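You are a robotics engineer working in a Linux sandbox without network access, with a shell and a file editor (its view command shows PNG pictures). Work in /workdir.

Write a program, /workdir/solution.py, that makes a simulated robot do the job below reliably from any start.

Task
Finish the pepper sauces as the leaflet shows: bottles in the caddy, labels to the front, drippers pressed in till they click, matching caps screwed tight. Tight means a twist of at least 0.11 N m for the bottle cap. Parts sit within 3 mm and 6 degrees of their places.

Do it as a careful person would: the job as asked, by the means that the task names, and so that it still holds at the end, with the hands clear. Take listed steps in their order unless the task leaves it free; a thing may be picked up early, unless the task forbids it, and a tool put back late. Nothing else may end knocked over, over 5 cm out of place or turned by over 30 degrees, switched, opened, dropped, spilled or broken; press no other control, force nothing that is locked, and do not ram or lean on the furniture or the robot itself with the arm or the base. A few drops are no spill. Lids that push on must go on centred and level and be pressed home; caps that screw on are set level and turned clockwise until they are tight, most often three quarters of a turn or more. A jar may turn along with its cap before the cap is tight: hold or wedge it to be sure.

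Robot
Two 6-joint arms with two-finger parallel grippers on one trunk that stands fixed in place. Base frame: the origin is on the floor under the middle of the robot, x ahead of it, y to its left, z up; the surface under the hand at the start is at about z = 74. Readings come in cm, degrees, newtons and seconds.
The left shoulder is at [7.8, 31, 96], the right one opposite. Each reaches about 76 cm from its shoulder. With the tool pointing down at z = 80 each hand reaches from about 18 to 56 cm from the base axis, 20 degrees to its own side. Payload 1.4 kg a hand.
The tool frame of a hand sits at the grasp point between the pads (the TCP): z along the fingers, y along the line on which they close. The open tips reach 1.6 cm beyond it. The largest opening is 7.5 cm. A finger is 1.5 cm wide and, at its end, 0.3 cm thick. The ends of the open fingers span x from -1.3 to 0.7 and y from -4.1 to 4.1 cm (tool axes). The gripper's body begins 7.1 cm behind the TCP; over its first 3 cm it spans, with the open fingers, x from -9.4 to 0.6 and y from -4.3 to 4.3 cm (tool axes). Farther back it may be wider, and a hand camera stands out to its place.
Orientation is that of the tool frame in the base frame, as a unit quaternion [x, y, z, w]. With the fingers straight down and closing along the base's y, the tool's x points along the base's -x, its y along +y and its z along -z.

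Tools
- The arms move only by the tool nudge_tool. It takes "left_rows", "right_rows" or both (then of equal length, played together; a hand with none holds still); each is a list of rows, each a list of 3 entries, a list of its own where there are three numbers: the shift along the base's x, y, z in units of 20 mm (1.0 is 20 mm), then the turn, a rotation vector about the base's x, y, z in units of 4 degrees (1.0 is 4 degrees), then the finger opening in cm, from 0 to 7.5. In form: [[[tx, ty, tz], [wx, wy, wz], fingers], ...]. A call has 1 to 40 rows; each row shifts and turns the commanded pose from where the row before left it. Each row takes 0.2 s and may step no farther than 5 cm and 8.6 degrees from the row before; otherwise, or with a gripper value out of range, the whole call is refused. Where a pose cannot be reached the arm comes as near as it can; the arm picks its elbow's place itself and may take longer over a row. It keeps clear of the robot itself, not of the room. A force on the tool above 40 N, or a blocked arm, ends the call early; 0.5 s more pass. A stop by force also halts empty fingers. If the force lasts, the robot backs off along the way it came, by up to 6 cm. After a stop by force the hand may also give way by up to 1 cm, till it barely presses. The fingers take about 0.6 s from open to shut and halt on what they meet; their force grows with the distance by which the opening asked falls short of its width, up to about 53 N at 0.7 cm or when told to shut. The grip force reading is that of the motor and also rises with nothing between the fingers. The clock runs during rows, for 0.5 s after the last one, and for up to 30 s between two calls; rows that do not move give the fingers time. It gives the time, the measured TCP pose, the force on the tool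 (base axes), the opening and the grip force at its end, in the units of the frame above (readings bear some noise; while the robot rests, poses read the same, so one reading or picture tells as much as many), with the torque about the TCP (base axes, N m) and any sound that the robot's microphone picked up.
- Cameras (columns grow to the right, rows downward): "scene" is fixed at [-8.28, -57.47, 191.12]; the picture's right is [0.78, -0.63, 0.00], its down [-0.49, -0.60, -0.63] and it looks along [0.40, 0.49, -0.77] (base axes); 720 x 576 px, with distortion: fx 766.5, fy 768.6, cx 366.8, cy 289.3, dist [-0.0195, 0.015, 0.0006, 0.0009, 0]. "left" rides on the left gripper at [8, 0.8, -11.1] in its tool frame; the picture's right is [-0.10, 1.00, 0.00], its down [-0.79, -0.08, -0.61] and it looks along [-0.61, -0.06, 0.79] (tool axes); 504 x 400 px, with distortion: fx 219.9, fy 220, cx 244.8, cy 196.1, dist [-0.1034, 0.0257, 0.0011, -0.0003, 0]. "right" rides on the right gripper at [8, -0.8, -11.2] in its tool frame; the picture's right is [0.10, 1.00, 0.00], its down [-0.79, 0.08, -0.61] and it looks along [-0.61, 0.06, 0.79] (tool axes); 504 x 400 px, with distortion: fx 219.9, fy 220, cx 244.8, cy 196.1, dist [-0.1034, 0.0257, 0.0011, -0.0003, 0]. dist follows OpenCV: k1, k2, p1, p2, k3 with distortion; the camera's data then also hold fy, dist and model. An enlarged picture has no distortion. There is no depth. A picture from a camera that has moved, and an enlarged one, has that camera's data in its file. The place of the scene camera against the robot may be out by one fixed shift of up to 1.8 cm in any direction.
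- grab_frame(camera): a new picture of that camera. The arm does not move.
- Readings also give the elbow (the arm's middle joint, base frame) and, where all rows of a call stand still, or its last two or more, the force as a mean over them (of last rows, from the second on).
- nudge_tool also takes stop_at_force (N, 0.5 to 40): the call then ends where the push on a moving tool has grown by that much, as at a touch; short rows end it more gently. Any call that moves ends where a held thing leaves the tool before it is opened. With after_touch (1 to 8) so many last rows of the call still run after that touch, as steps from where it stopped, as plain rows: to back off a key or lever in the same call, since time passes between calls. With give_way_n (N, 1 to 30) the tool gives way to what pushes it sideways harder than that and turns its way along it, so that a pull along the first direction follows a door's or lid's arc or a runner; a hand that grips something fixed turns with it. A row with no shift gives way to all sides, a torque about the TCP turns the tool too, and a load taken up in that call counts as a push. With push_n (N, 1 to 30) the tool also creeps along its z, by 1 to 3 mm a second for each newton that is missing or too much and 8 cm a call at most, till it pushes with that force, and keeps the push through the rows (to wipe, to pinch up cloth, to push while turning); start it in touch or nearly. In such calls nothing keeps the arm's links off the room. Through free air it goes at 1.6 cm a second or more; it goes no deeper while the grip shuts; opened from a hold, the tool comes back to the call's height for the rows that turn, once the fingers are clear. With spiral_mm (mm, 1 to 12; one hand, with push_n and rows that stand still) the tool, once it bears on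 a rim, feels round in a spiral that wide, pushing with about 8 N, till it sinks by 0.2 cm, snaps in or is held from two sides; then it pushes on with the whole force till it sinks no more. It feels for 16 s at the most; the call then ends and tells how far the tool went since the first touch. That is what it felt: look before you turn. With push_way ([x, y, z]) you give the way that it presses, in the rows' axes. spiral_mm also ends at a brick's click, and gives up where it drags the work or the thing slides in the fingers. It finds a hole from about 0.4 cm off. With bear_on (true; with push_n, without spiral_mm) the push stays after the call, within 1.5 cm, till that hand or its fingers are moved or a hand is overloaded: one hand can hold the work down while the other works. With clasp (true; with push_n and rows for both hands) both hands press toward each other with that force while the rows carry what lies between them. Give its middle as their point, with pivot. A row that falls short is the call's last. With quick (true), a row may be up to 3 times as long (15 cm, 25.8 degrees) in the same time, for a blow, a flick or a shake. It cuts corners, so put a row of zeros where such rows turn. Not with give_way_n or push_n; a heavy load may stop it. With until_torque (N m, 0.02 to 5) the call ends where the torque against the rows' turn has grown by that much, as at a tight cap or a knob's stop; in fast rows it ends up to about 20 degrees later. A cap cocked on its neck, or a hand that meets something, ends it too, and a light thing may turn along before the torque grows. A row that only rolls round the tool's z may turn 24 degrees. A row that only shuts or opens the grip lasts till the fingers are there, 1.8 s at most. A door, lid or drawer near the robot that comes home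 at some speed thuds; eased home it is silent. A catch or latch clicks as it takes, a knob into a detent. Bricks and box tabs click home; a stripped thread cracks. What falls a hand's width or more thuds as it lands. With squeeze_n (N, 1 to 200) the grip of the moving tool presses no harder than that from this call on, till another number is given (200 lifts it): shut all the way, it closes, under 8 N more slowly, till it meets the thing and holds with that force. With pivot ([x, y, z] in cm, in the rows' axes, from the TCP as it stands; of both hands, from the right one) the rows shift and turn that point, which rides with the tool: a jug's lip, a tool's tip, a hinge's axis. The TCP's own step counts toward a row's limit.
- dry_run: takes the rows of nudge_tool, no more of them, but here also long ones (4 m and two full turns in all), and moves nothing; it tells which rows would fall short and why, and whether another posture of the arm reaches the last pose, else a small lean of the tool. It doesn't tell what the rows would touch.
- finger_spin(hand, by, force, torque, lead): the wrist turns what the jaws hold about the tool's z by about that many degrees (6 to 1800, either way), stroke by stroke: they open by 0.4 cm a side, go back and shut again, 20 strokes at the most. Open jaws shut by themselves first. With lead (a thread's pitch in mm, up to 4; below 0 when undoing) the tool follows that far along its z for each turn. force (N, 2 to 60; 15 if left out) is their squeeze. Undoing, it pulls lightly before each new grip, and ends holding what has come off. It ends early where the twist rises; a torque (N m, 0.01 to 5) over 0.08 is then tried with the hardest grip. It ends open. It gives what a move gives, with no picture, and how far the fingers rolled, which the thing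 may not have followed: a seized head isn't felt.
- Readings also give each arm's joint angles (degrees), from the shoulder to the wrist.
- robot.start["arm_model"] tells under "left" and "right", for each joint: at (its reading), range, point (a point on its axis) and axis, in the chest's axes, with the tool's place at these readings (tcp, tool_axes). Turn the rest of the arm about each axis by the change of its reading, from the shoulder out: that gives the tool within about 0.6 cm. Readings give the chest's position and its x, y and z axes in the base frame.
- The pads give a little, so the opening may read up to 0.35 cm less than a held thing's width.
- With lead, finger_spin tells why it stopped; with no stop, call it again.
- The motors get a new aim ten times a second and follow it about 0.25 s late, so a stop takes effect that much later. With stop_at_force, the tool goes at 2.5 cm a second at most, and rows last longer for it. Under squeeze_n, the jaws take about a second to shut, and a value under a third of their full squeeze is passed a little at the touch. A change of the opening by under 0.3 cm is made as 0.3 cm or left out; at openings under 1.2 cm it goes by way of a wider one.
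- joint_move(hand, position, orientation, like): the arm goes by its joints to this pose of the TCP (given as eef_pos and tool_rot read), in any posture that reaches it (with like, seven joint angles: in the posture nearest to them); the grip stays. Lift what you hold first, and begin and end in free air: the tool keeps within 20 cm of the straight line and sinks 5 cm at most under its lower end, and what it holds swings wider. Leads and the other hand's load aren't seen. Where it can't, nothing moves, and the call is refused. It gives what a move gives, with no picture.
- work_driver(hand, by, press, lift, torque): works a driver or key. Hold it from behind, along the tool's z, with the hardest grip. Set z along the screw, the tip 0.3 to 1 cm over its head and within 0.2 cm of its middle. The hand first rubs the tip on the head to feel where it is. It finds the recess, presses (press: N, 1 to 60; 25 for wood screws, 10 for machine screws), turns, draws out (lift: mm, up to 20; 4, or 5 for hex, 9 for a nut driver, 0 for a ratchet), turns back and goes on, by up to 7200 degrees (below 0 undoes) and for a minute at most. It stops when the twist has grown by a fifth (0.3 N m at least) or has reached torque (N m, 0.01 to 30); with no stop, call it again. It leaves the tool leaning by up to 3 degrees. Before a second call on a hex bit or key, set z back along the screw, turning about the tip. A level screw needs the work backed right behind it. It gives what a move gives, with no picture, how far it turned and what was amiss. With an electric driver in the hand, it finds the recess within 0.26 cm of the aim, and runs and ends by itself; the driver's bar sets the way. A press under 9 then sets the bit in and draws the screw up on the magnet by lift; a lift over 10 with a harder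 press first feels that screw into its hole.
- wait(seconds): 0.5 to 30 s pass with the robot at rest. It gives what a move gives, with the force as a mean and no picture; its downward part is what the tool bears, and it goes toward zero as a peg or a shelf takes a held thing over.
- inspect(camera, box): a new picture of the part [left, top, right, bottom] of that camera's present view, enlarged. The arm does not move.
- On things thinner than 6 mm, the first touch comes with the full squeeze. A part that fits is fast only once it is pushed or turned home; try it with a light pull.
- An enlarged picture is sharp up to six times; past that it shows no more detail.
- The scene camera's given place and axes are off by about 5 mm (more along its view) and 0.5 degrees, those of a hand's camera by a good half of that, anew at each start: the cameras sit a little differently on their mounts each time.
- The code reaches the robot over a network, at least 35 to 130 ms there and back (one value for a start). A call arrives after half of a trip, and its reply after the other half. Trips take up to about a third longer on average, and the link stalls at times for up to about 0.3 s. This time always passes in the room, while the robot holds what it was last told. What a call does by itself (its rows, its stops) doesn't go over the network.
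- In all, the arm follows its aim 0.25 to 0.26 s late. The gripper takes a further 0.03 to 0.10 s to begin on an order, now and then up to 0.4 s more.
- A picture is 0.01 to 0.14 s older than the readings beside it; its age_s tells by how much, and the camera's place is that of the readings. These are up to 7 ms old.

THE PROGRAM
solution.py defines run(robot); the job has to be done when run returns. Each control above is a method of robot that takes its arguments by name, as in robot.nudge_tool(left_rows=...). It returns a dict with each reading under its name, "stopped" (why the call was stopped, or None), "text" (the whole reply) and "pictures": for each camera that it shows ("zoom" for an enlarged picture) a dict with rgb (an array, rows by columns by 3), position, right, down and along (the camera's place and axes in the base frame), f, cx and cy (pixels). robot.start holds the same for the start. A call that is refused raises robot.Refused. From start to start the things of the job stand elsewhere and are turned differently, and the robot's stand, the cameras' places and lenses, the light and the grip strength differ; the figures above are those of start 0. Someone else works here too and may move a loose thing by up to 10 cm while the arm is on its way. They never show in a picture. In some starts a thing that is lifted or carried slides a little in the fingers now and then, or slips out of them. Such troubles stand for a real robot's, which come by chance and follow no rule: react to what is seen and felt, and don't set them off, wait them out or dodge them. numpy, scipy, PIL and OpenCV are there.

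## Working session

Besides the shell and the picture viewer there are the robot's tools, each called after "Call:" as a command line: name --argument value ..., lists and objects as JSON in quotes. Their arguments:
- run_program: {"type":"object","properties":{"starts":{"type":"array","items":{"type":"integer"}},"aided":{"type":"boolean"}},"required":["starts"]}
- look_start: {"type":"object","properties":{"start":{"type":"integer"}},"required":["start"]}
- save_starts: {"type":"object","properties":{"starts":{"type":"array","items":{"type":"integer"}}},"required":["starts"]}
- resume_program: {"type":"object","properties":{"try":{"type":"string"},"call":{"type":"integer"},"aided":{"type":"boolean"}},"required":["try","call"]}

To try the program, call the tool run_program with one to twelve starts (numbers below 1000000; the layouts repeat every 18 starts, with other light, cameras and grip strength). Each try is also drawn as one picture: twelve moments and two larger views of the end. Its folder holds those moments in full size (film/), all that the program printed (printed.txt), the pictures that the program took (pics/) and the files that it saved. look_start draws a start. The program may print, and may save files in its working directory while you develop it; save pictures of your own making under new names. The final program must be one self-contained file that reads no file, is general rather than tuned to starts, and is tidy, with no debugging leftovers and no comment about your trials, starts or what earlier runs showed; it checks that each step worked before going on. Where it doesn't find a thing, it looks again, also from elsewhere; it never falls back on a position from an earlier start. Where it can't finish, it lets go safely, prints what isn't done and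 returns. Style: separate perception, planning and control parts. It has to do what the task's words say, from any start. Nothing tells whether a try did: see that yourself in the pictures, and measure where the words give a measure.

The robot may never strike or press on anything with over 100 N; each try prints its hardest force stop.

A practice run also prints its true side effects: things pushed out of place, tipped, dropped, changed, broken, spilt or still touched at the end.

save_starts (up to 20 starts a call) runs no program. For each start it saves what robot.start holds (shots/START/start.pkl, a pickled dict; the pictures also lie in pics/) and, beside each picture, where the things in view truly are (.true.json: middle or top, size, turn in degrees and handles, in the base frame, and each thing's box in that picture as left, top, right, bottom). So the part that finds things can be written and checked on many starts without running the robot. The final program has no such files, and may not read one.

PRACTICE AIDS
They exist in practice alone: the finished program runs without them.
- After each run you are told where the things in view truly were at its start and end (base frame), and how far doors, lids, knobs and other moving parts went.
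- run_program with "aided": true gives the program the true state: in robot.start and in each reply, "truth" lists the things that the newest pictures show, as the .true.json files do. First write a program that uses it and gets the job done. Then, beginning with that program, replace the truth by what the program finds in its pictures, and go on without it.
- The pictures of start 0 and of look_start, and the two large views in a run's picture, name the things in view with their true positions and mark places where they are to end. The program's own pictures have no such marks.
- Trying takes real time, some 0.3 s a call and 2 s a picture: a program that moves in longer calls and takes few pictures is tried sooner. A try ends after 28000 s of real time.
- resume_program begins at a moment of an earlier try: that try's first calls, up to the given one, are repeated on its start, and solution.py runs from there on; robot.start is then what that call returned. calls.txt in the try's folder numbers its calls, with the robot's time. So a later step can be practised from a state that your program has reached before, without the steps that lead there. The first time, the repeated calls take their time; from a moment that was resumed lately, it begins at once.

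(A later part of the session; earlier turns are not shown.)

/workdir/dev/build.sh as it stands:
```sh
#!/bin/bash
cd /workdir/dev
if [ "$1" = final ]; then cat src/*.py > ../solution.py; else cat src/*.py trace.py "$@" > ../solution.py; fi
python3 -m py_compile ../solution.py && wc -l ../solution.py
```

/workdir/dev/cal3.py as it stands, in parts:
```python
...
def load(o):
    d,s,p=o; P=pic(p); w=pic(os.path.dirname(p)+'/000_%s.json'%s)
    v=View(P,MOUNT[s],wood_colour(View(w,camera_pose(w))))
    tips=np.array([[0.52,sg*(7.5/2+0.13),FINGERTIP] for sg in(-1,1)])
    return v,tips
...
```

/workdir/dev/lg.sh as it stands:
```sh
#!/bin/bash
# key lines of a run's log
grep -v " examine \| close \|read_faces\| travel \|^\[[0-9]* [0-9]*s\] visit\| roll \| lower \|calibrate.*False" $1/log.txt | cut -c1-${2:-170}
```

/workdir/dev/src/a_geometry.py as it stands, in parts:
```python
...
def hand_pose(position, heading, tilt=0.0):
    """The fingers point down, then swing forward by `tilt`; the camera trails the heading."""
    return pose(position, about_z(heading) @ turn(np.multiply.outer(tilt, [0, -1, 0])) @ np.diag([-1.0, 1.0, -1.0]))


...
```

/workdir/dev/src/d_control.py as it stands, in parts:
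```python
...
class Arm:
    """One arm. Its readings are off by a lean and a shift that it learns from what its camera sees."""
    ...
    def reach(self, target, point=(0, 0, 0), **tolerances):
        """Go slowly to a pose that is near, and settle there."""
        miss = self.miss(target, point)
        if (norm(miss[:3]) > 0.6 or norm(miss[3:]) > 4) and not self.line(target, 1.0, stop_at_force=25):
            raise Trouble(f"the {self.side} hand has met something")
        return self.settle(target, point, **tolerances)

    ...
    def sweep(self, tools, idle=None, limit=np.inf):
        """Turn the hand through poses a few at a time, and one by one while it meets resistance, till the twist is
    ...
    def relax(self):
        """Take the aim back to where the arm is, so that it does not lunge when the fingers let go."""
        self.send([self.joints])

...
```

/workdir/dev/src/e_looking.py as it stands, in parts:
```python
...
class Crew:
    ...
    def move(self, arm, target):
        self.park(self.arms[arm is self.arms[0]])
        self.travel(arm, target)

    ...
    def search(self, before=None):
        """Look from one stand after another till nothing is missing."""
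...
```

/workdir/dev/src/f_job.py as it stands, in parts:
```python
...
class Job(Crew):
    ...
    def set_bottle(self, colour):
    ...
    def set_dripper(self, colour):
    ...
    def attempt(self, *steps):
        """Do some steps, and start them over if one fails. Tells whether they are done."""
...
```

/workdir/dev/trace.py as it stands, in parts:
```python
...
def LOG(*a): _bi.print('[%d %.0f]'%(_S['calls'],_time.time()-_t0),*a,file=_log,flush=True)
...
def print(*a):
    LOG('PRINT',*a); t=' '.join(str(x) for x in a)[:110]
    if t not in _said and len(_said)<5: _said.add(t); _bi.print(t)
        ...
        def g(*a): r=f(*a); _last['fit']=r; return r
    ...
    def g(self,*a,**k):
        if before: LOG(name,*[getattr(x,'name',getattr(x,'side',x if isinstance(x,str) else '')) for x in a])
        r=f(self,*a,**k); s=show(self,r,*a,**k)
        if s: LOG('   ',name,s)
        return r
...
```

```bash
cd /workdir/dev; ./lg.sh ../runs/048_start181 190 | sed -n '/stroke left/,/TURNED/p' | head -44; cat > an16.py <<'E'
import re,glob,numpy as np
rows=[]
for f in sorted(glob.glob('/workdir/runs/04[0-8]_*/log.txt')):
    st=None
    L=open(f).read().split('\n')
    for i,l in enumerate(L):
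        m=re.search(r'stroke (\w)\w+ t(\d+) (\S+) (\S+)',l)
        if m: st=m.groups(); k=0; g=None
        m=re.search(r'grip \(0, 25\) -> \S+ at \[(.*?)\]',l)
        if m: g=np.array(m[1].split(),float)
        m=re.search(r'sweep (\d+) .* miss \[(.*?)\] F \[(.*?)\]',l)
        if m and st:
            miss=np.array(m[2].split(),float); F=np.array(m[3].split(),float); up=np.nan
            for l2 in L[i+1:i+4]:
                mm=re.search(r'grip \(5.2,\) -> \S+ at \[(.*?)\]',l2)
                if mm and k: up=float(mm[1].split()[2])-g[2]
            r=np.nan if g is None else np.hypot(g[0]-6,g[1]-(30 if st[0]=='l' else -30))
            rows.append((st[0],int(st[1]),k,miss[2],F[2],up,r,f.split('/')[3])); k+=1
for side in 'lr':
  for t in (0,10,20,30):
    I=[x[3] for x in rows if x[:2]==(side,t) and x[2]==0]; G=[x for x in rows if x[:2]==(side,t) and x[2]>0]
    if I: print(side,t,'idle n',len(I),np.percentile(I,[0,10,50,90,100]).round(2),'grip n',len(G),np.percentile([x[3] for x in G],[0,10,50,90,100]).round(2),'up',np.nanpercentile([x[5] for x in G],[0,10,50,90,100]).round(2))
for x in rows:
    if x[5]>0.75: print(x[:3],np.round(x[3:7],2),x[7])
E
python3 an16.py
```

```text
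[602 1386]     stroke left t10 35 -97
[625 1423]     sweep 33 2 7 6 0 0 -1 6 3 4 2 7 miss [ 0.26 -0.23 -0.29 -0.33 -1.15  0.25] F [-0.2  0.5 -1.3]
[628 1429]     LAG left from [ 38.  50.  54.  73.  80. -58.] aim [35. 48. 57. 73. 99. 70.] got [ 36.  50.  53.  76. 100.  70.] F [-2.1  0.3 -1. ] tw -0.01 None []
[636 1440]     settle missed [-0.05  0.03  0.1  -2.44 -0.37  1.79]
[645 1449]     settle missed [-0.01  0.    0.07 -2.82 -1.26 -1.41]
[646 1452]     grip (0, 25) -> 2.94 at [43.1  1.7 88.7] h35 t11
[657 1484]     sweep 33 1 -2 0 4 4 4 -4 1 3 3 -5 miss [-0.15  0.06 -0.69  0.38 -0.53  0.45] F [-2.9  2.3  0.5]
[659 1488]     grip (5.2,) -> 5.21 at [43.1  1.4 88.7] h-98 t10
[668 1505]     grip (0, 25) -> 2.83 at [43.1  2.  88.7] h34 t12
[678 1534]     LAG left from [ 38.  50.  55.  68.  84. -26.] aim [ 39.  48.  59.  67.  83. -39.] got [ 38.  50.  54.  70.  82. -38.] F [-2.5  2.8 -0.6] tw 0.03 None []
[679 1537]     LAG left from [ 38.  50.  54.  70.  82. -38.] aim [ 39.  48.  59.  69.  81. -50.] got [ 39.  50.  54.  71.  80. -50.] F [-3.7  3.3 -0.2] tw 0.08 None []
[680 1540]     LAG left from [ 39.  50.  54.  71.  80. -50.] aim [ 40.  48.  59.  70.  80. -58.] got [ 39.  50.  53.  73.  80. -58.] F [-2.4  2.  -0.1] tw 0.04 None []
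[680 1540]     sweep 33 2 -5 -2 6 8 5 6 -2 -1 -0 4 -3 miss [-0.13  0.27 -1.02  0.74 -1.16  0.02] F [-2.4  2.  -0.1]
[681 1542]     LAG left from [ 39.  50.  53.  73.  80. -58.] aim [ 39.  50.  53.  73.  80. -58.] got [ 39.  53.  46.  78.  79. -58.] F [-5.8  4.3 -3.7] tw 0.02 None []
[682 1544]     LAG left from [ 39.  53.  46.  78.  79. -58.] aim  got [ 39.  53.  46.  78.  80. -58.] F [-0.9 -0.2  0.2] tw 0.0 None []
[682 1544]     grip (5.2,) -> 5.24 at [43.4  1.3 89.5] h-97 t11
[686 1554]     grip (0, 25) -> 2.91 at [43.1  2.  88.5] h34 t10
[696 1583]     LAG left from [ 38.  50.  55.  69.  82. -35.] aim [ 39.  48.  59.  68.  82. -47.] got [ 38.  50.  55.  70.  81. -46.] F [-4.4  3.7 -4. ] tw 0.07 None []
[697 1586]     LAG left from [ 38.  50.  55.  70.  81. -46.] aim [ 40.  48.  59.  69.  80. -58.] got [ 39.  49.  55.  72.  80. -58.] F [-3.7  3.7 -3.7] tw 0.06 None []
[697 1586]     sweep 33 2 0 -1 3 5 3 -3 3 1 5 -1 miss [-0.03  0.02 -0.96  0.58 -1.14  0.18] F [-3.7  3.7 -3.7]
[698 1588]     LAG left from [ 39.  49.  55.  72.  80. -58.] aim [ 39.  49.  55.  72.  80. -58.] got [ 38.  52.  50.  76.  80. -58.] F [-4.   4.5 -3.5] tw -0.01 None []
[699 1591]     grip (5.2,) -> 5.18 at [43.2  1.7 89.2] h-97 t10
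[703 1601]     grip (0, 25) -> 2.94 at [43.   2.1 88.5] h35 t10
[714 1634]     sweep 33 3 -5 -4 5 6 2 2 1 -1 3 -2 miss [-0.01  0.04 -0.91  0.22 -0.56 -0.04] F [-1.6  0.5 -0.6]
[716 1638]     grip (5.2,) -> 5.21 at [43.1  1.8 89.1] h-97 t10
[720 1647]     grip (0, 25) -> 2.86 at [43.1  2.  88.2] h34 t10
[731 1681]     sweep 33 2 -3 -2 3 5 6 3 2 4 6 -3 miss [ 0.06 -0.03 -0.78  0.19 -0.87  0.15] F [-3.2  2.2 -0.2]
[733 1686]     grip (5.2,) -> 5.15 at [43.   1.8 88.9] h-97 t10
[736 1694]     grip (0, 25) -> 2.91 at [43.   2.1 88.2] h35 t10
[744 1713]     sweep 16 3 0 5 10 16 18 19 23 miss [ 0.08  0.09 -0.75  0.79  0.04 -0.9 ] F [-5.3  2.3  0.6]
[746 1717]     grip (5.2,) -> 5.18 at [43.   1.9 88.2] h-28 t10
[748 1719]     tighten TURNED 724
l 0 idle n 18 [-0.04  0.01  0.13  0.26  0.34] grip n 108 [-0.97 -0.75 -0.63 -0.43 -0.22] up [-0.6  -0.3   0.15  0.73  1.  ]
l 10 idle n 16 [-1.37 -0.76 -0.08  0.57  0.65] grip n 92 [-1.39 -0.97 -0.7  -0.42  0.03] up [-0.8  -0.09  0.35  0.99  2.3 ]
r 0 idle n 30 [-0.2  -0.05  0.1   0.28  0.45] grip n 180 [-0.95 -0.76 -0.65 -0.47 -0.34] up [-0.5 -0.2  0.2  0.8  1.2]
r 10 idle n 11 [-0.36 -0.12  0.32  0.95  1.09] grip n 67 [-1.14 -0.79 -0.62 -0.36 -0.22] up [-0.6  -0.34  0.    0.94  1.6 ]
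r 20 idle n 1 [-0.05 -0.05 -0.05 -0.05 -0.05] grip n 4 [-0.71 -0.7  -0.65 -0.61 -0.61] up [-0.3  -0.24 -0.05  0.    0.  ]
('l', 0, 5) [-0.61  3.2   0.9  41.24] 040_start144
('l', 0, 2) [-0.68  2.5   0.8  43.16] 040_start144
('r', 0, 1) [-0.95  3.1   0.8  43.25] 040_start151
('r', 0, 2) [-0.93  3.7   0.9  46.11] 040_start153
('r', 0, 3) [-0.65  2.2   0.9  46.1 ] 040_start153
('r', 0, 4) [-0.77  3.7   0.8  46.03] 040_start153
('r', 0, 5) [-0.73  3.2   0.9  46.11] 040_start153
('r', 0, 6) [-0.43  5.6   0.8  46.1 ] 040_start153
('r', 0, 5) [-0.75  3.    0.9  42.49] 040_start153
('l', 10, 1) [-1.01 -3.    1.2  43.32] 040_start154
('l', 10, 4) [-0.72 -1.    0.8  43.08] 040_start154
('r', 0, 5) [-0.7   2.    0.9  45.35] 040_start155
('l', 0, 3) [-0.75  2.5   1.   40.45] 041_start162
('l', 0, 4) [-0.83  2.8   1.   40.45] 041_start162
('l', 10, 1) [-0.9  -0.6   1.2  50.04] 041_start167
('l', 10, 3) [-1.16 -3.5   1.8  50.24] 041_start167
('l', 10, 4) [-0.9   0.3   1.7  50.38] 041_start167
('l', 10, 5) [-1.18 -1.    2.3  50.2 ] 041_start167
('l', 10, 6) [-0.76  1.9   0.9  50.34] 041_start167
('l', 10, 5) [-0.65 -0.7   0.9  44.02] 045_start169
('r', 10, 1) [-0.64  0.3   1.1  47.4 ] 045_start170
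('r', 10, 3) [-0.69  0.5   1.   47.64] 045_start170
('r', 10, 5) [-0.69  0.4   1.2  47.44] 045_start170
('r', 10, 3) [-0.72  0.1   1.1  46.78] 045_start170
('r', 0, 4) [-0.66  2.4   0.8  43.35] 045_start171
('r', 0, 5) [-0.64  2.    0.8  43.32] 045_start171
('r', 0, 1) [-0.47  2.    0.9  45.64] 045_start171
('r', 0, 2) [-0.6   0.5   1.2  45.64] 045_start171
('r', 0, 3) [-0.72  0.4   0.8  45.57] 045_start171
('r', 0, 4) [-0.65  2.3   1.   45.64] 045_start171
('r', 0, 5) [-0.66  0.4   1.1  45.64] 045_start171
('r', 0, 3) [-0.66  2.3   0.8  42.31] 045_start171
('l', 10, 3) [-0.78  0.1   0.8  45.33] 045_start174
('l', 10, 5) [-0.65  0.5   0.8  45.25] 045_start174
('r', 10, 4) [-0.69 -4.3   0.9  47.63] 045_start176
('r', 10, 5) [-1.01 -2.    1.6  47.69] 045_start176
('l', 0, 3) [-0.77  2.2   0.8  44.14] 045_start177
('l', 0, 4) [-0.64  1.1   0.8  44.14] 045_start177
('l', 0, 5) [-0.76  2.7   0.8  44.14] 045_start177
('r', 0, 3) [-0.64  3.3   1.1  39.08] 045_start178
('r', 10, 5) [-1.14 -3.    1.1  45.65] 045_start179
('r', 0, 3) [-0.7   2.2   0.9  44.41] 045_start179
('l', 10, 2) [-0.97 -3.2   1.3  45.52] 045_start179
('l', 10, 5) [-0.97 -0.9   1.2  45.62] 045_start179
('l', 0, 2) [-0.77  1.9   0.9  44.06] 045_start180
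('l', 0, 3) [-0.77  2.5   0.8  43.98] 045_start180
('l', 0, 4) [-0.57  3.    0.8  44.14] 045_start180
('l', 0, 5) [-0.51  2.7   0.8  44.14] 045_start180
('l', 10, 2) [-1.02 -0.1   0.8  46.48] 048_start181
('r', 10, 5) [-0.77  0.1   1.   45.35] 048_start182
('l', 10, 2) [-0.4   0.3   0.9  47.82] 048_start182
('l', 10, 3) [-0.74 -0.6   1.1  47.82] 048_start182
('l', 10, 4) [-0.9  -0.2   1.   48.02] 048_start182
('l', 10, 5) [-0.68  0.2   0.8  47.84] 048_start182
('l', 10, 2) [-1.39 -3.2   1.6  49.84] 048_start185
('r', 10, 5) [-0.78 -3.2   0.9  46.69] 048_start185
('r', 0, 1) [-0.59  3.2   1.2  45.39] 048_start192
('r', 0, 2) [-0.47  1.9   1.1  45.47] 048_start192
('r', 0, 3) [-0.68  2.4   1.   45.41] 048_start192
('r', 0, 4) [-0.54  1.9   0.9  45.47] 048_start192
('l', 10, 2) [-0.49  0.1   0.8  45.64] 048_start192
```

```bash
cd /workdir/dev; cat >> trace.py <<'E'
_wl=open('wrench.txt','w')
_sd2=Arm.send
def _send2(s,aims,sense=None,*a,**k):
    j0,l0=s.joints,s.lead
    try: return _sd2(s,aims,sense,*a,**k)
    finally:
        import sys as _sys
        f=_sys._getframe(1); names=[]
        while f and len(names)<4:
            if not f.f_code.co_name.startswith(('_','g','<')) or f.f_code.co_name=='grip': names.append(f.f_code.co_name)
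            f=f.f_back
        _bi.print(repr((_S['calls'],s.side,names,s.load.name if s.load else None,s.stopped is not None,[np.round(x,3).tolist() for x in (j0,l0,aims[-1] if aims else j0+l0,s.joints,s.lead,_S['w'][s.side])])),file=_wl,flush=True)
Arm.send=_send2
_S['w']={}
_tk3=Arm.take
def _take3(s,reply): _S['w'][s.side]=np.r_[reply[s.side+'_force'],reply[s.side+'_torque']]; _tk3(s,reply)
Arm.take=_take3
E
cat > exp_w.py <<'E'


def _do3(s):
    s.attempt(s.survey)
    arm=s.arms[0]
    for tilt,r in ((10,[45.7,0,100]),(20,[40,10,100])):
        H=np.arange(35,-98,-4); T=hand_pose(np.array(r,float)-[2,-2,0],H,tilt+8)
        try:
            s.move(arm,T[0])
            for k in range(2):
                arm.reach(T[0],across=0.15); arm.sweep(T); arm.relax()
        except Trouble as t: LOG(t)
    s.attempt(lambda:s.set_bottle('red')); s.attempt(lambda:s.set_dripper('red'))
    return ['study']
Job.do=_do3
E
./build.sh exp_w.py
```

```text
2516 ../solution.py
```

Call:
run_program --starts '[185,184,183]' --aided true

```text
start 185: the program ran to its end; ended at 452 s after 236 calls; force stops 0; side effects: none; picture: runs/049_start185/film.png
truly, at the start (base frame, cm): sauce caddy middle [54.4, -4.7, 76.0], turned -117.0 degrees; pepper sauce bottle middle [56.8, 16.8, 79.9], turned -69.0 degrees; pepper sauce bottle middle [52.1, 27.3, 79.9], turned 18.0 degrees; pepper sauce bottle middle [48.9, 12.3, 79.9], turned 169.0 degrees; dripper middle [34.8, -14.9, 76.0], turned -94.0 degrees; bottle cap middle [44.4, -30.1, 75.7], turned -98.0 degrees; dripper middle [34.5, -19.9, 76.0], turned -94.0 degrees; bottle cap middle [62.0, -22.2, 75.7], turned -60.0 degrees; dripper middle [34.2, -24.9, 76.0], turned -94.0 degrees; bottle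 cap middle [56.2, -27.0, 75.7], turned 62.0 degrees; measuring cup middle [40.0, -66.0, 93.6], turned -90.0 degrees; rice jar middle [51.5, -68.0, 99.2], turned -80.0 degrees; lid middle [51.5, -68.0, 107.7], turned -80.0 degrees; dripper rest middle [34.5, -19.9, 74.8], turned -94.0 degrees
truly, at the end (base frame, cm): sauce caddy middle [46.6, -7.1, 76.0], turned -75.0 degrees; pepper sauce bottle middle [56.8, 16.8, 79.9], turned -69.0 degrees; pepper sauce bottle middle [52.1, 27.3, 79.9], turned 18.0 degrees; pepper sauce bottle middle [48.6, -14.3, 80.9], turned -73.0 degrees; dripper middle [34.9, -14.9, 76.0], turned -93.0 degrees; bottle cap middle [44.4, -30.1, 75.7], turned -98.0 degrees; dripper middle [34.6, -19.9, 76.0], turned -93.0 degrees; bottle cap middle [62.0, -22.2, 75.7], turned -60.0 degrees; dripper middle [48.6, -14.3, 87.3], turned -59.0 degrees; bottle cap middle [56.2, -27.0, 75.7], turned 62.0 degrees; dripper rest middle [34.6, -19.9, 74.8], turned -93.0 degrees; leaflet middle [81.6, -27.0, 87.3], turned 90.0 degrees; leaflet middle [78.0, 18.4, 87.3], turned -86.0 degrees
Not done: study
wall 655 cpu 57 fits 77

start 184: the program ran to its end; ended at 303 s after 186 calls; force stops 0; side effects: none; picture: runs/049_start184/film.png
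truly, at the start (base frame, cm): sauce caddy middle [28.9, 3.1, 76.0], turned -96.0 degrees; pepper sauce bottle middle [41.9, 19.8, 79.9], turned -85.0 degrees; pepper sauce bottle middle [22.7, 25.7, 79.9], turned 82.0 degrees; pepper sauce bottle middle [38.6, 11.9, 79.9], turned -151.0 degrees; dripper middle [24.8, -19.7, 76.0], turned -90.0 degrees; bottle cap middle [38.2, -29.5, 75.7], turned 86.0 degrees; dripper middle [24.8, -24.7, 76.0], turned -90.0 degrees; bottle cap middle [42.5, -19.5, 75.7], turned -57.0 degrees; dripper middle [24.8, -29.7, 76.0], turned -90.0 degrees; bottle cap middle [35.2, -19.4, 75.7], turned -132.0 degrees; dripper rest middle [24.8, -24.7, 74.8], turned -90.0 degrees; leaflet middle [61.6, -17.0, 87.3], turned 90.0 degrees
truly, at the end (base frame, cm): sauce caddy middle [28.9, 3.1, 76.0], turned -96.0 degrees; pepper sauce bottle middle [41.9, 19.8, 79.9], turned -85.0 degrees; pepper sauce bottle middle [22.7, 25.7, 79.9], turned 82.0 degrees; pepper sauce bottle middle [28.1, -4.3, 80.9], turned -96.0 degrees; dripper middle [25.9, -19.9, 76.0], turned -90.0 degrees; bottle cap middle [38.2, -29.5, 75.7], turned 86.0 degrees; dripper middle [28.1, -4.3, 87.3], turned -140.0 degrees; bottle cap middle [42.5, -19.5, 75.7], turned -57.0 degrees; dripper middle [25.8, -29.9, 76.0], turned -91.0 degrees; bottle cap middle [35.2, -19.4, 75.7], turned -132.0 degrees; dripper rest middle [25.9, -24.9, 74.8], turned -90.0 degrees; leaflet middle [61.6, -17.0, 87.3], turned 90.0 degrees; leaflet middle [60.2, 33.5, 87.3], turned -82.0 degrees
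Not done: study
wall 492 cpu 37 fits 60

start 183: the program ran to its end; ended at 320 s after 183 calls; force stops 0; side effects: none; picture: runs/049_start183/film.png
truly, at the start (base frame, cm): sauce caddy middle [39.8, 7.9, 76.0], turned -76.0 degrees; pepper sauce bottle middle [49.2, 29.8, 79.9], turned 168.0 degrees; pepper sauce bottle middle [41.3, 41.9, 79.9], turned -143.0 degrees; pepper sauce bottle middle [34.1, 26.2, 79.9], turned -72.0 degrees; dripper middle [38.7, -14.7, 76.0], turned -93.0 degrees; bottle cap middle [52.2, -26.0, 75.7], turned -102.0 degrees; dripper middle [38.5, -19.7, 76.0], turned -93.0 degrees; bottle cap middle [50.2, -9.9, 75.7], turned -81.0 degrees; dripper middle [38.3, -24.7, 76.0], turned -93.0 degrees; bottle cap middle [47.3, -18.3, 75.7], turned -131.0 degrees; measuring cup middle [30.0, -51.0, 93.6], turned -90.0 degrees; rice jar middle [41.5, -53.0, 99.2], turned -80.0 degrees; lid middle [41.5, -53.0, 107.7], turned -80.0 degrees; rice cooker heat dial middle [52.3, -60.0, 96.2], turned to 210.0 degrees (shut 210.0, open 0.0); dripper rest middle [38.5, -19.7, 74.8], turned -93.0 degrees; top drawer middle [45.1, -76.0, 78.3], slid to 0.0 (shut 0.0, open 47.5)
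truly, at the end (base frame, cm): sauce caddy middle [38.3, 6.2, 76.0], turned -65.0 degrees; pepper sauce bottle middle [49.2, 29.8, 79.9], turned 168.0 degrees; pepper sauce bottle middle [41.3, 41.9, 79.9], turned -143.0 degrees; pepper sauce bottle middle [41.5, -0.5, 80.9], turned -64.0 degrees; dripper middle [38.7, -14.7, 76.0], turned -94.0 degrees; bottle cap middle [52.2, -26.0, 75.7], turned -102.0 degrees; dripper middle [38.3, -19.7, 76.0], turned -94.0 degrees; bottle cap middle [50.2, -9.9, 75.7], turned -81.0 degrees; dripper middle [41.5, -0.5, 87.3], turned 42.0 degrees; bottle cap middle [47.3, -18.3, 75.7], turned -131.0 degrees; dripper rest middle [38.4, -19.7, 74.8], turned -94.0 degrees; leaflet middle [71.6, -12.0, 87.3], turned 90.0 degrees; leaflet middle [66.5, 37.7, 87.3], turned -93.0 degrees
truly, parts that move: rice cooker heat dial turns from 210 (shut) to 0 (open) degrees: 210 at the start, 210 to 210 on the way, 210 at the end; top drawer slides from 0 (shut) to 475 (open) mm: 0 at the start, 0 to 0 on the way, 0 at the end
Not done: study
wall 480 cpu 47 fits 63
```

```bash
cd /workdir/dev; ls; wc -l src/*; cat src/d_control.py
```

```text
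al.py
all.py
an10.py
an11.py
an12.py
an13.py
an14.py
an15.py
an16.py
an2.py
an3.py
an4.py
an5.py
an6.py
an7.py
an8.py
an9.py
build.sh
cad.pkl
cadt.py
cal.py
cal2.py
cal3.py
cal4.py
capon.py
col.py
d11.py
d114.py
dbg.py
dfit.py
dfit2.py
dr.py
dsel.pkl
dz.py
e1.py
e10.py
e11.py
e12.py
e13.py
e14.py
e15.py
e16.py
e17.py
e2.py
e3.py
e4.py
e5.py
e6.py
e7.py
e8.py
e9.py
ed.py
ed1.py
ed2.py
edge.pkl
elb.py
ent.py
exp_drop.py
exp_gap.py
exp_inj2.py
exp_inject.py
exp_mount.py
exp_press.py
exp_push.py
exp_regrip.py
exp_spiral.py
exp_spout.py
exp_stop.py
exp_w.py
final_v1.py
fing.py
fit0.py
g1.py
g2.py
geo.py
held.py
kin.py
lay.pkl
lay.py
lg.sh
lie.py
lie2.py
lie3.py
mini.py
mos.py
nfit.py
nsel.pkl
off.py
pl.sh
plan.py
plat.py
reach.py
rel.py
res.py
sheet.py
src
src_old1
src_old10
src_old11
src_old12
src_old13
src_old14
src_old15
src_old2
src_old3
src_old4
src_old5
src_old6
src_old7
src_old8
src_old9
stats.py
t1.py
t_lie.py
t_me.py
t_slid.py
trace.py
wide.py
wood2.py
xlib.py
   321 src/a_geometry.py
   321 src/b_perception.py
   239 src/b_scene.py
   191 src/c_planning.py
   326 src/c_tasks.py
   310 src/d_control.py
   180 src/e_looking.py
   458 src/f_job.py
  2346 total


# ======================================================================================
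# Control: moving the soft arms, and their cameras
# ======================================================================================

FRICTION = np.array([0.4, 1.0, 0.85, 0.62, 0.5, 0.52])  # degrees that an aim leads before a joint follows
SLIP = np.array([0.15, 0.25, 0.3, 0.2, 0.18, 0.2])      # how unevenly it follows then
STIFFNESS = np.array([80, 80, 80, 10, 10, 10])          # N m for each radian that a joint yields


class Arm:
    """One arm. Its readings are off by a lean and a shift that it learns from what its camera sees."""

    def __init__(self, robot, side):
        start = robot.start
        self.robot, self.side = robot, side
        chest = pose(start["chest position"], np.array(start["chest axes"]).T)
        self.kinematics = Kinematics(start["arm_model"][side], chest)
        self.joints, self.lead = self.kinematics.rest, np.zeros(6)
        self.error, self.doubt = np.zeros(6), np.diag([2.5, 2.5, 3.0, 1.0, 1.0, 0.8]) ** 2
        self.opening, self.load, self.snapped = OPEN, None, False
        self.outward = 1 if side == "left" else -1
        self.parking = hand_pose([27, 30 * self.outward, 102], 0, 6)
        self.take(start)
        picture = start["pictures"][side]
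        self.given_mount = self.mount = inv(self.kinematics.tool) @ camera_pose(picture)
        self.lens = picture["f"], np.array([picture["cx"], picture["cy"]]), np.array(picture["rgb"].shape[1::-1])
        self.wood = wood_colour(View(picture, camera_pose(picture)))
        self.calibrated, self.stands, self.sightings = False, [], ([], [])

    # ---- readings ----

    def take(self, reply):
        side = self.side
        self.width, self.stopped = reply[side + "_grip_width"], reply["stopped"]
        self.listen(reply)
        self.read = pose(reply[side + "_eef_pos"], Rotation.from_quat(reply[side + "_tool_rot"]).as_matrix())
        rounded = np.array(reply[side + "_joint angles"])[JOINTS]
        joints = self.kinematics.inverse(self.read, rounded)
        joints = rounded if np.isnan(joints).any() else joints
        self.lead, self.joints = self.lead - (joints - self.joints), joints
        self.force = np.array(reply[side + "_force"])
        self.twist = reply[side + "_torque"][2]     # N m against a turn that is clockwise from above

    def listen(self, reply):
        heard = [line for line in reply["text"].splitlines() if "heard" in line]
        self.snapped |= any("snap" in line or "click" in line for line in heard)

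    def lean_terms(self, tool):
        """The tool's turn for each of the errors: about the arm's radius, across it, and in roll."""
        radial = about_z(self.kinematics.radial(apply(tool, [-4.5, 0, -16])))
        return np.concatenate([radial[..., :2], tool[..., :3, 2:3]], -1)

    def corrected(self, tool, sign=1):
        lean = turn(sign * self.lean_terms(tool) @ self.error[:3])
        return pose(place_of(tool) + sign * self.error[3:], lean @ tool[..., :3, :3])

    @property
    def pose(self):
        return self.corrected(self.read)

    @property
    def lean_doubt(self):
        return np.sqrt(np.diag(self.doubt)[:2].max())

    @property
    def holding(self):
        return self.load is not None and self.width > GRIPS[self.load.shape].width - 0.7

    def solve(self, target, slack=0.002):
        return self.kinematics.inverse(self.corrected(target, -1), slack=slack)

    def balls(self, joints):
        """The tool's pose, and balls (x, y, z, radius) that cover the camera, the wrist and the forearm."""
        tool, _, points = self.kinematics.forward(joints)
        tool = self.corrected(tool)
        forearm = np.moveaxis(np.linspace(points[..., 2, :], points[..., 3, :], 5), 0, -2)
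        middles = np.concatenate([apply(tool, [[8.7, 0, -12], [3, 0, -12], [-4.4, 0, -12]]), points[..., 4:5, :], forearm], -2)
        radii = np.broadcast_to([3.2, 2, 5, 5.3, 5, 5, 5, 5, 5], middles.shape[:-1])
        return tool, np.concatenate([middles, radii[..., None]], -1)

    def learn(self, fit, place, doubt):
        """Refine the errors from a thing that truly stands upright at `place`, give or take `doubt` sideways.
        Gives its pose anew."""
        in_hand = inv(self.pose) @ fit.frame
        terms, lever = self.lean_terms(self.read), place_of(fit.frame - self.pose)
        rows = np.block([[terms[:2], np.zeros((2, 3))], [np.radians(np.cross(terms.T, lever)).T, np.eye(3)]])
        seen = np.r_[np.degrees(np.cross(fit.frame[:3, 2], UP))[:2], place - place_of(fit.frame)]
        noise = np.diag((np.r_[0.4, 0.4, doubt, doubt, 0.15] + 2 * fit.spread[[3, 4, 0, 1, 2]]) ** 2)
        self.doubt = self.doubt + np.diag([0.3, 0.3, 0.05, 0.15, 0.15, 0.12]) ** 2
        gain = self.doubt @ rows.T @ inv(rows @ self.doubt @ rows.T + noise)
        self.error, self.doubt = self.error + gain @ seen, self.doubt - gain @ rows @ self.doubt
        return self.pose @ in_hand

    # ---- pictures ----

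    def view(self, points=None, border=1.0):
        """A picture enlarged round the points, with the hand's own parts marked as blind."""
        f, centre, size = self.lens
        low, high = np.zeros(2), size * [1.0, 0.8]
        if points is not None:
            local = apply(inv(self.pose @ self.mount), points)
            depth = np.maximum(local[:, 2:], 3.0)
            pixels, pad = f * local[:, :2] / depth + centre, f * border / depth
            half = np.maximum(((pixels + pad).max(0) - (pixels - pad).min(0)) / 2, 30)
            middle = ((pixels + pad).max(0) + (pixels - pad).min(0)) / 2
            half = np.minimum(half, size / 2)
            middle = np.clip(middle, half, size - half)
            low, high = middle - half, middle + half
        reply = self.robot.inspect(camera=self.side, box=np.r_[low, high].tolist())
        picture = reply["pictures"]["zoom"]
        self.listen(reply)
        view = View(picture, self.pose @ self.mount, self.wood)
        grow = 2 * int(view.f * (0.004 if self.calibrated else 0.025) + 2) + 1
        view.blind = cv2.dilate(view.silhouette(hand_shape(round(self.width, 1)), self.pose), np.ones((grow, grow), np.uint8))
        return view

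    def calibrate(self):
        """Find where the camera truly sits on the hand, from the tips of the open fingers.
        A tip may blend into what lies behind it, so each has to be seen alike from two places."""
        if self.calibrated or self.width < OPEN - 0.1 or any(apart(self.pose, stand) < 2 for stand in self.stands):
            return
        self.stands.append(self.pose)
        tips = np.array([[0.52, sign * (OPEN / 2 + 0.13), FINGERTIP] for sign in (-1, 1)])
        view = self.view(apply(self.pose, tips), 2)
        for sightings, tip in zip(self.sightings, apply(self.pose, tips)):
            if (ray := fingertip_ray(view, tip)) is not None:
                sightings.append(ray @ self.pose[:3, :3])
        if all(self.sightings):
            rays, discord = zip(*map(consensus, self.sightings))
            place, miss = crossing(tips, rays)
            if miss < 0.08 and norm(place - place_of(self.given_mount)) < 2:
                self.mount, self.calibrated = pose(place, self.mount[:3, :3]), max(discord) < 0.003

    # ---- moves ----

    def send(self, aims, sense=None, still=3, **options):
        """Lead the joints through the aims, one row each. `sense` tells which way the joints then
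        run through free air: what they lag beyond their friction is sag, and is made up for from then on."""
        start = self.joints
        stops = np.array([start + self.lead, *aims])
        poses, rows = self.kinematics.forward(stops)[0], []
        for a, b, bend in zip(poses, poses[1:], np.abs(np.diff(stops, axis=0))):
            shift, spin = b[:3, 3] - a[:3, 3], turn_of(b @ inv(a))
            parts = int(max(norm(shift) / 4.9, norm(spin) / 8.5, bend[[SHOULDER, ELBOW]].max() / 3.5)) + 1
            rows += [[(shift / parts / 2).tolist(), (spin / parts / 4).tolist(), self.opening]] * parts
        rows += [[[0, 0, 0], [0, 0, 0], self.opening]] * still
        if aims:
            self.lead = aims[-1] - start
        for first in range(0, len(rows), 40):
            self.take(self.robot.nudge_tool(**{self.side + "_rows": rows[first:first + 40]}, **options))
            if self.stopped:
                self.lead = np.zeros(6)
                if "stop_at_force" not in options or "left the tool" in self.stopped:
                    raise Trouble(f"the {self.side} arm was stopped: {self.stopped}")
                return False
        if sense is not None:
            moved = (sense != 0) & (np.abs(self.joints - start) > 0.3)
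            self.lead = np.clip(self.lead + 0.6 * moved * (sense * FRICTION - self.lead), -1.7 * FRICTION, 1.7 * FRICTION)
        return True

    def follow(self, path, free=True, **options):
        """Go through joint positions, each aim leading by the friction that its joint has to overcome."""
        aims, last, sense, run = [], self.joints, np.clip(self.lead / FRICTION, -0.6, 0.6), np.zeros(6)
        for joints in path:
            step = np.where(np.abs(joints - last) > SLIP, joints - last, 0)
            run = np.where(step * run < 0, step, run + step)
            sense, last = np.where(step != 0, np.sign(step), sense), last + step
            aims.append(last + sense * FRICTION)
        aims[-1] = aims[-1] + (path[-1] - last) * (run != 0)
        return self.send(aims, np.sign(run) * (np.abs(run) > 0.8) if free else None, **options)

    def run(self, tools, **options):
        path = self.solve(tools, 0.8)
        if np.isnan(path).any():
            raise Trouble(f"a pose is out of the {self.side} arm's reach")
        return self.follow(path, **options)

    def within_reach(self, tools):
        """Joints for the poses along a way, as far as the arm can follow it."""
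        path = self.solve(tools, 0.5)
        return path[~np.isnan(path.cumsum(0)[:, 0])]

    def toward(self, target, step):
        """Go straight toward a pose, as far as the arm can."""
        self.follow([self.joints, *self.within_reach(self.kinematics.straight(self.pose, target, step))])

    def lift(self, height):
        self.toward(shifted(self.pose, height * UP), 1.0)

    def line(self, target, step=2.5, **options):
        """Go straight to a pose, with gentle ends."""
        return self.run(self.kinematics.straight(self.pose, target, step), **options)

    def miss(self, target, point):
        """How far a point riding on the tool, and the tool's turn, are from their target."""
        return np.r_[apply(target, point) - apply(self.pose, point), turn_of(target @ inv(self.pose))]

    def jacobian(self, point):
        jacobian = self.kinematics.forward(self.joints)[1]
        jacobian[:3] += np.radians(np.cross(jacobian[3:].T, self.pose[:3, :3] @ point)).T
        return jacobian

    def jog(self, step, free=True, **options):
        """Move some joints a little; the others are eased, so that no jolt shakes them loose."""
        sense = np.sign(step)
        urge = np.maximum(FRICTION + np.abs(step), np.minimum(self.lead * sense, 1.7 * FRICTION) + np.maximum(np.abs(step), 0.2))
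        aim = self.joints + np.where(step == 0, np.clip(self.lead, -0.3 * FRICTION, 0.3 * FRICTION), sense * urge)
        count = int(np.abs(step).max() / 0.6) + 1
        first = aim - step * (1 - 1 / count)
        aims = [first + (aim - first) * k / max(count - 1, 1) for k in range(count)]
        return self.send(aims, sense if free else None, **options)

    def trim(self, target, point, weights, free):
        """One fine step, by as few joints as will do, for each of them sticks and slips."""
        jacobian, wanted = weights @ self.jacobian(point), weights @ self.miss(target, point)
        choices = []
        for used in itertools.product((False, True), repeat=6):
            step, used = np.zeros(6), np.array(used)
            step[used] = np.linalg.lstsq(jacobian[:, used], wanted, rcond=None)[0]
            if used.any():
                choices.append((norm(jacobian @ step - wanted) ** 2 + norm(jacobian * SLIP * used) ** 2, step))
        step = min(choices, key=lambda choice: choice[0])[1]
        size = np.abs(step).max()
        self.jog(step * 5 / max(size, 5), free, **({"stop_at_force": 25} if size > 1.5 else {}))

    def settle(self, target, point=(0, 0, 0), across=0.08, height=0.25, tries=8, free=True, way=-UP):
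        """Trim till the readings put the point within `height` of its level, and within `across` of the line that
        runs through its target along `way`. Tells whether they do."""
        weights = np.diag([1, 1, across / height, 0.045, 0.045, 0.045])
        weights[:2, 2] = way[:2]
        for left in range(tries, -1, -1):
            miss = self.miss(target, point)
            if norm((weights @ miss)[:2]) < across and abs(miss[2]) < height and norm(miss[3:]) < 2.0:
                return True
            if left == 0 or self.stopped or norm(miss[:3]) > 3 or norm(miss[3:]) > 12:
                break
            self.trim(target, point, weights, free)
        return False

    def reach(self, target, point=(0, 0, 0), **tolerances):
        """Go slowly to a pose that is near, and settle there."""
        miss = self.miss(target, point)
        if (norm(miss[:3]) > 0.6 or norm(miss[3:]) > 4) and not self.line(target, 1.0, stop_at_force=25):
            raise Trouble(f"the {self.side} hand has met something")
        return self.settle(target, point, **tolerances)

    def arc(self, point):
        """Where a point riding on the tool goes for each cm that the shoulder alone lowers it."""
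        way = self.jacobian(point)[:3, SHOULDER]
        return way / -way[2]

    def dip(self, depth, point):
        """The step of the shoulder that lowers a point. With the other joints at rest, its path is a sure one."""
        return np.eye(6)[SHOULDER] * -depth / self.jacobian(point)[2, SHOULDER]

    def sink(self, depth, point):
        """Lower gently by the shoulder, till that depth is made good or something holds the tool up."""
        goal = self.pose[2, 3] - depth
        self.jog(self.dip(min(depth, 0.6), point), free=False)
        for _ in range(9):
            before = self.pose[2, 3]
            if before > goal + 0.1:
                self.send([self.joints + self.lead + self.dip(min(0.55, before - goal + 0.1), point)])
            if self.pose[2, 3] <= goal + 0.1 or (before - self.pose[2, 3] < 0.15 and self.force[2] > 6.5) or self.force[2] > 12:
                break

    def give(self, force, point):
        """How far the joints yield while a point riding on the tool exerts a force."""
        return np.degrees(np.degrees(force @ self.jacobian(point)[:3]) / 100 / STIFFNESS)

    def press(self, point):
        """Press straight down, harder and harder, till something clicks. Each joint is led by just what it yields,
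        so that the hand neither tips nor strays."""
        start = self.joints
        for force in range(6, 43, 3):
            if not self.snapped and self.force[2] < 33:
                self.send([start + self.give(-force * UP, point)], still=2)
        return self.snapped

    def push(self, tools):
        """Push something light along with the fingertips, a step at a time. Each aim makes up for what the joints
        yielded before, so that the tips keep their height."""
        way = place_of(tools[1] - tools[0])
        lead = self.give(5 * way / norm(way) + UP, FINGERTIP * UP)
        for joints in self.within_reach(tools):
            if not self.send([joints + lead], still=2, stop_at_force=20) or norm(self.force) > 20:
                raise Trouble(f"the {self.side} hand cannot push any farther")
            lead += 0.6 * (joints - self.joints)

    def sweep(self, tools, idle=None, limit=np.inf):
        """Turn the hand through poses a few at a time, and one by one while it meets resistance, till the twist is
        `limit` beyond the idle readings. Gives the poses at which it halted, and the twists there."""
        steps, twists = [0], [0.0]
        while steps[-1] < len(tools) - 1 and twists[-1] < limit:
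            step = min(steps[-1] + (1 if twists[-1] > limit / 3 else 3), len(tools) - 1)
            self.run(tools[steps[-1] + 1:step + 1], free=False)
            steps.append(step)
            twists.append(self.twist - (0 if idle is None else idle[step]))
        return steps[1:], twists[1:]

    def relax(self):
        """Take the aim back to where the arm is, so that it does not lunge when the fingers let go."""
        self.send([self.joints])

    def grip(self, opening, squeeze=None):
        self.opening = float(opening)
        self.send([], still=4, **({} if squeeze is None else {"squeeze_n": squeeze}))
        return self.width
```

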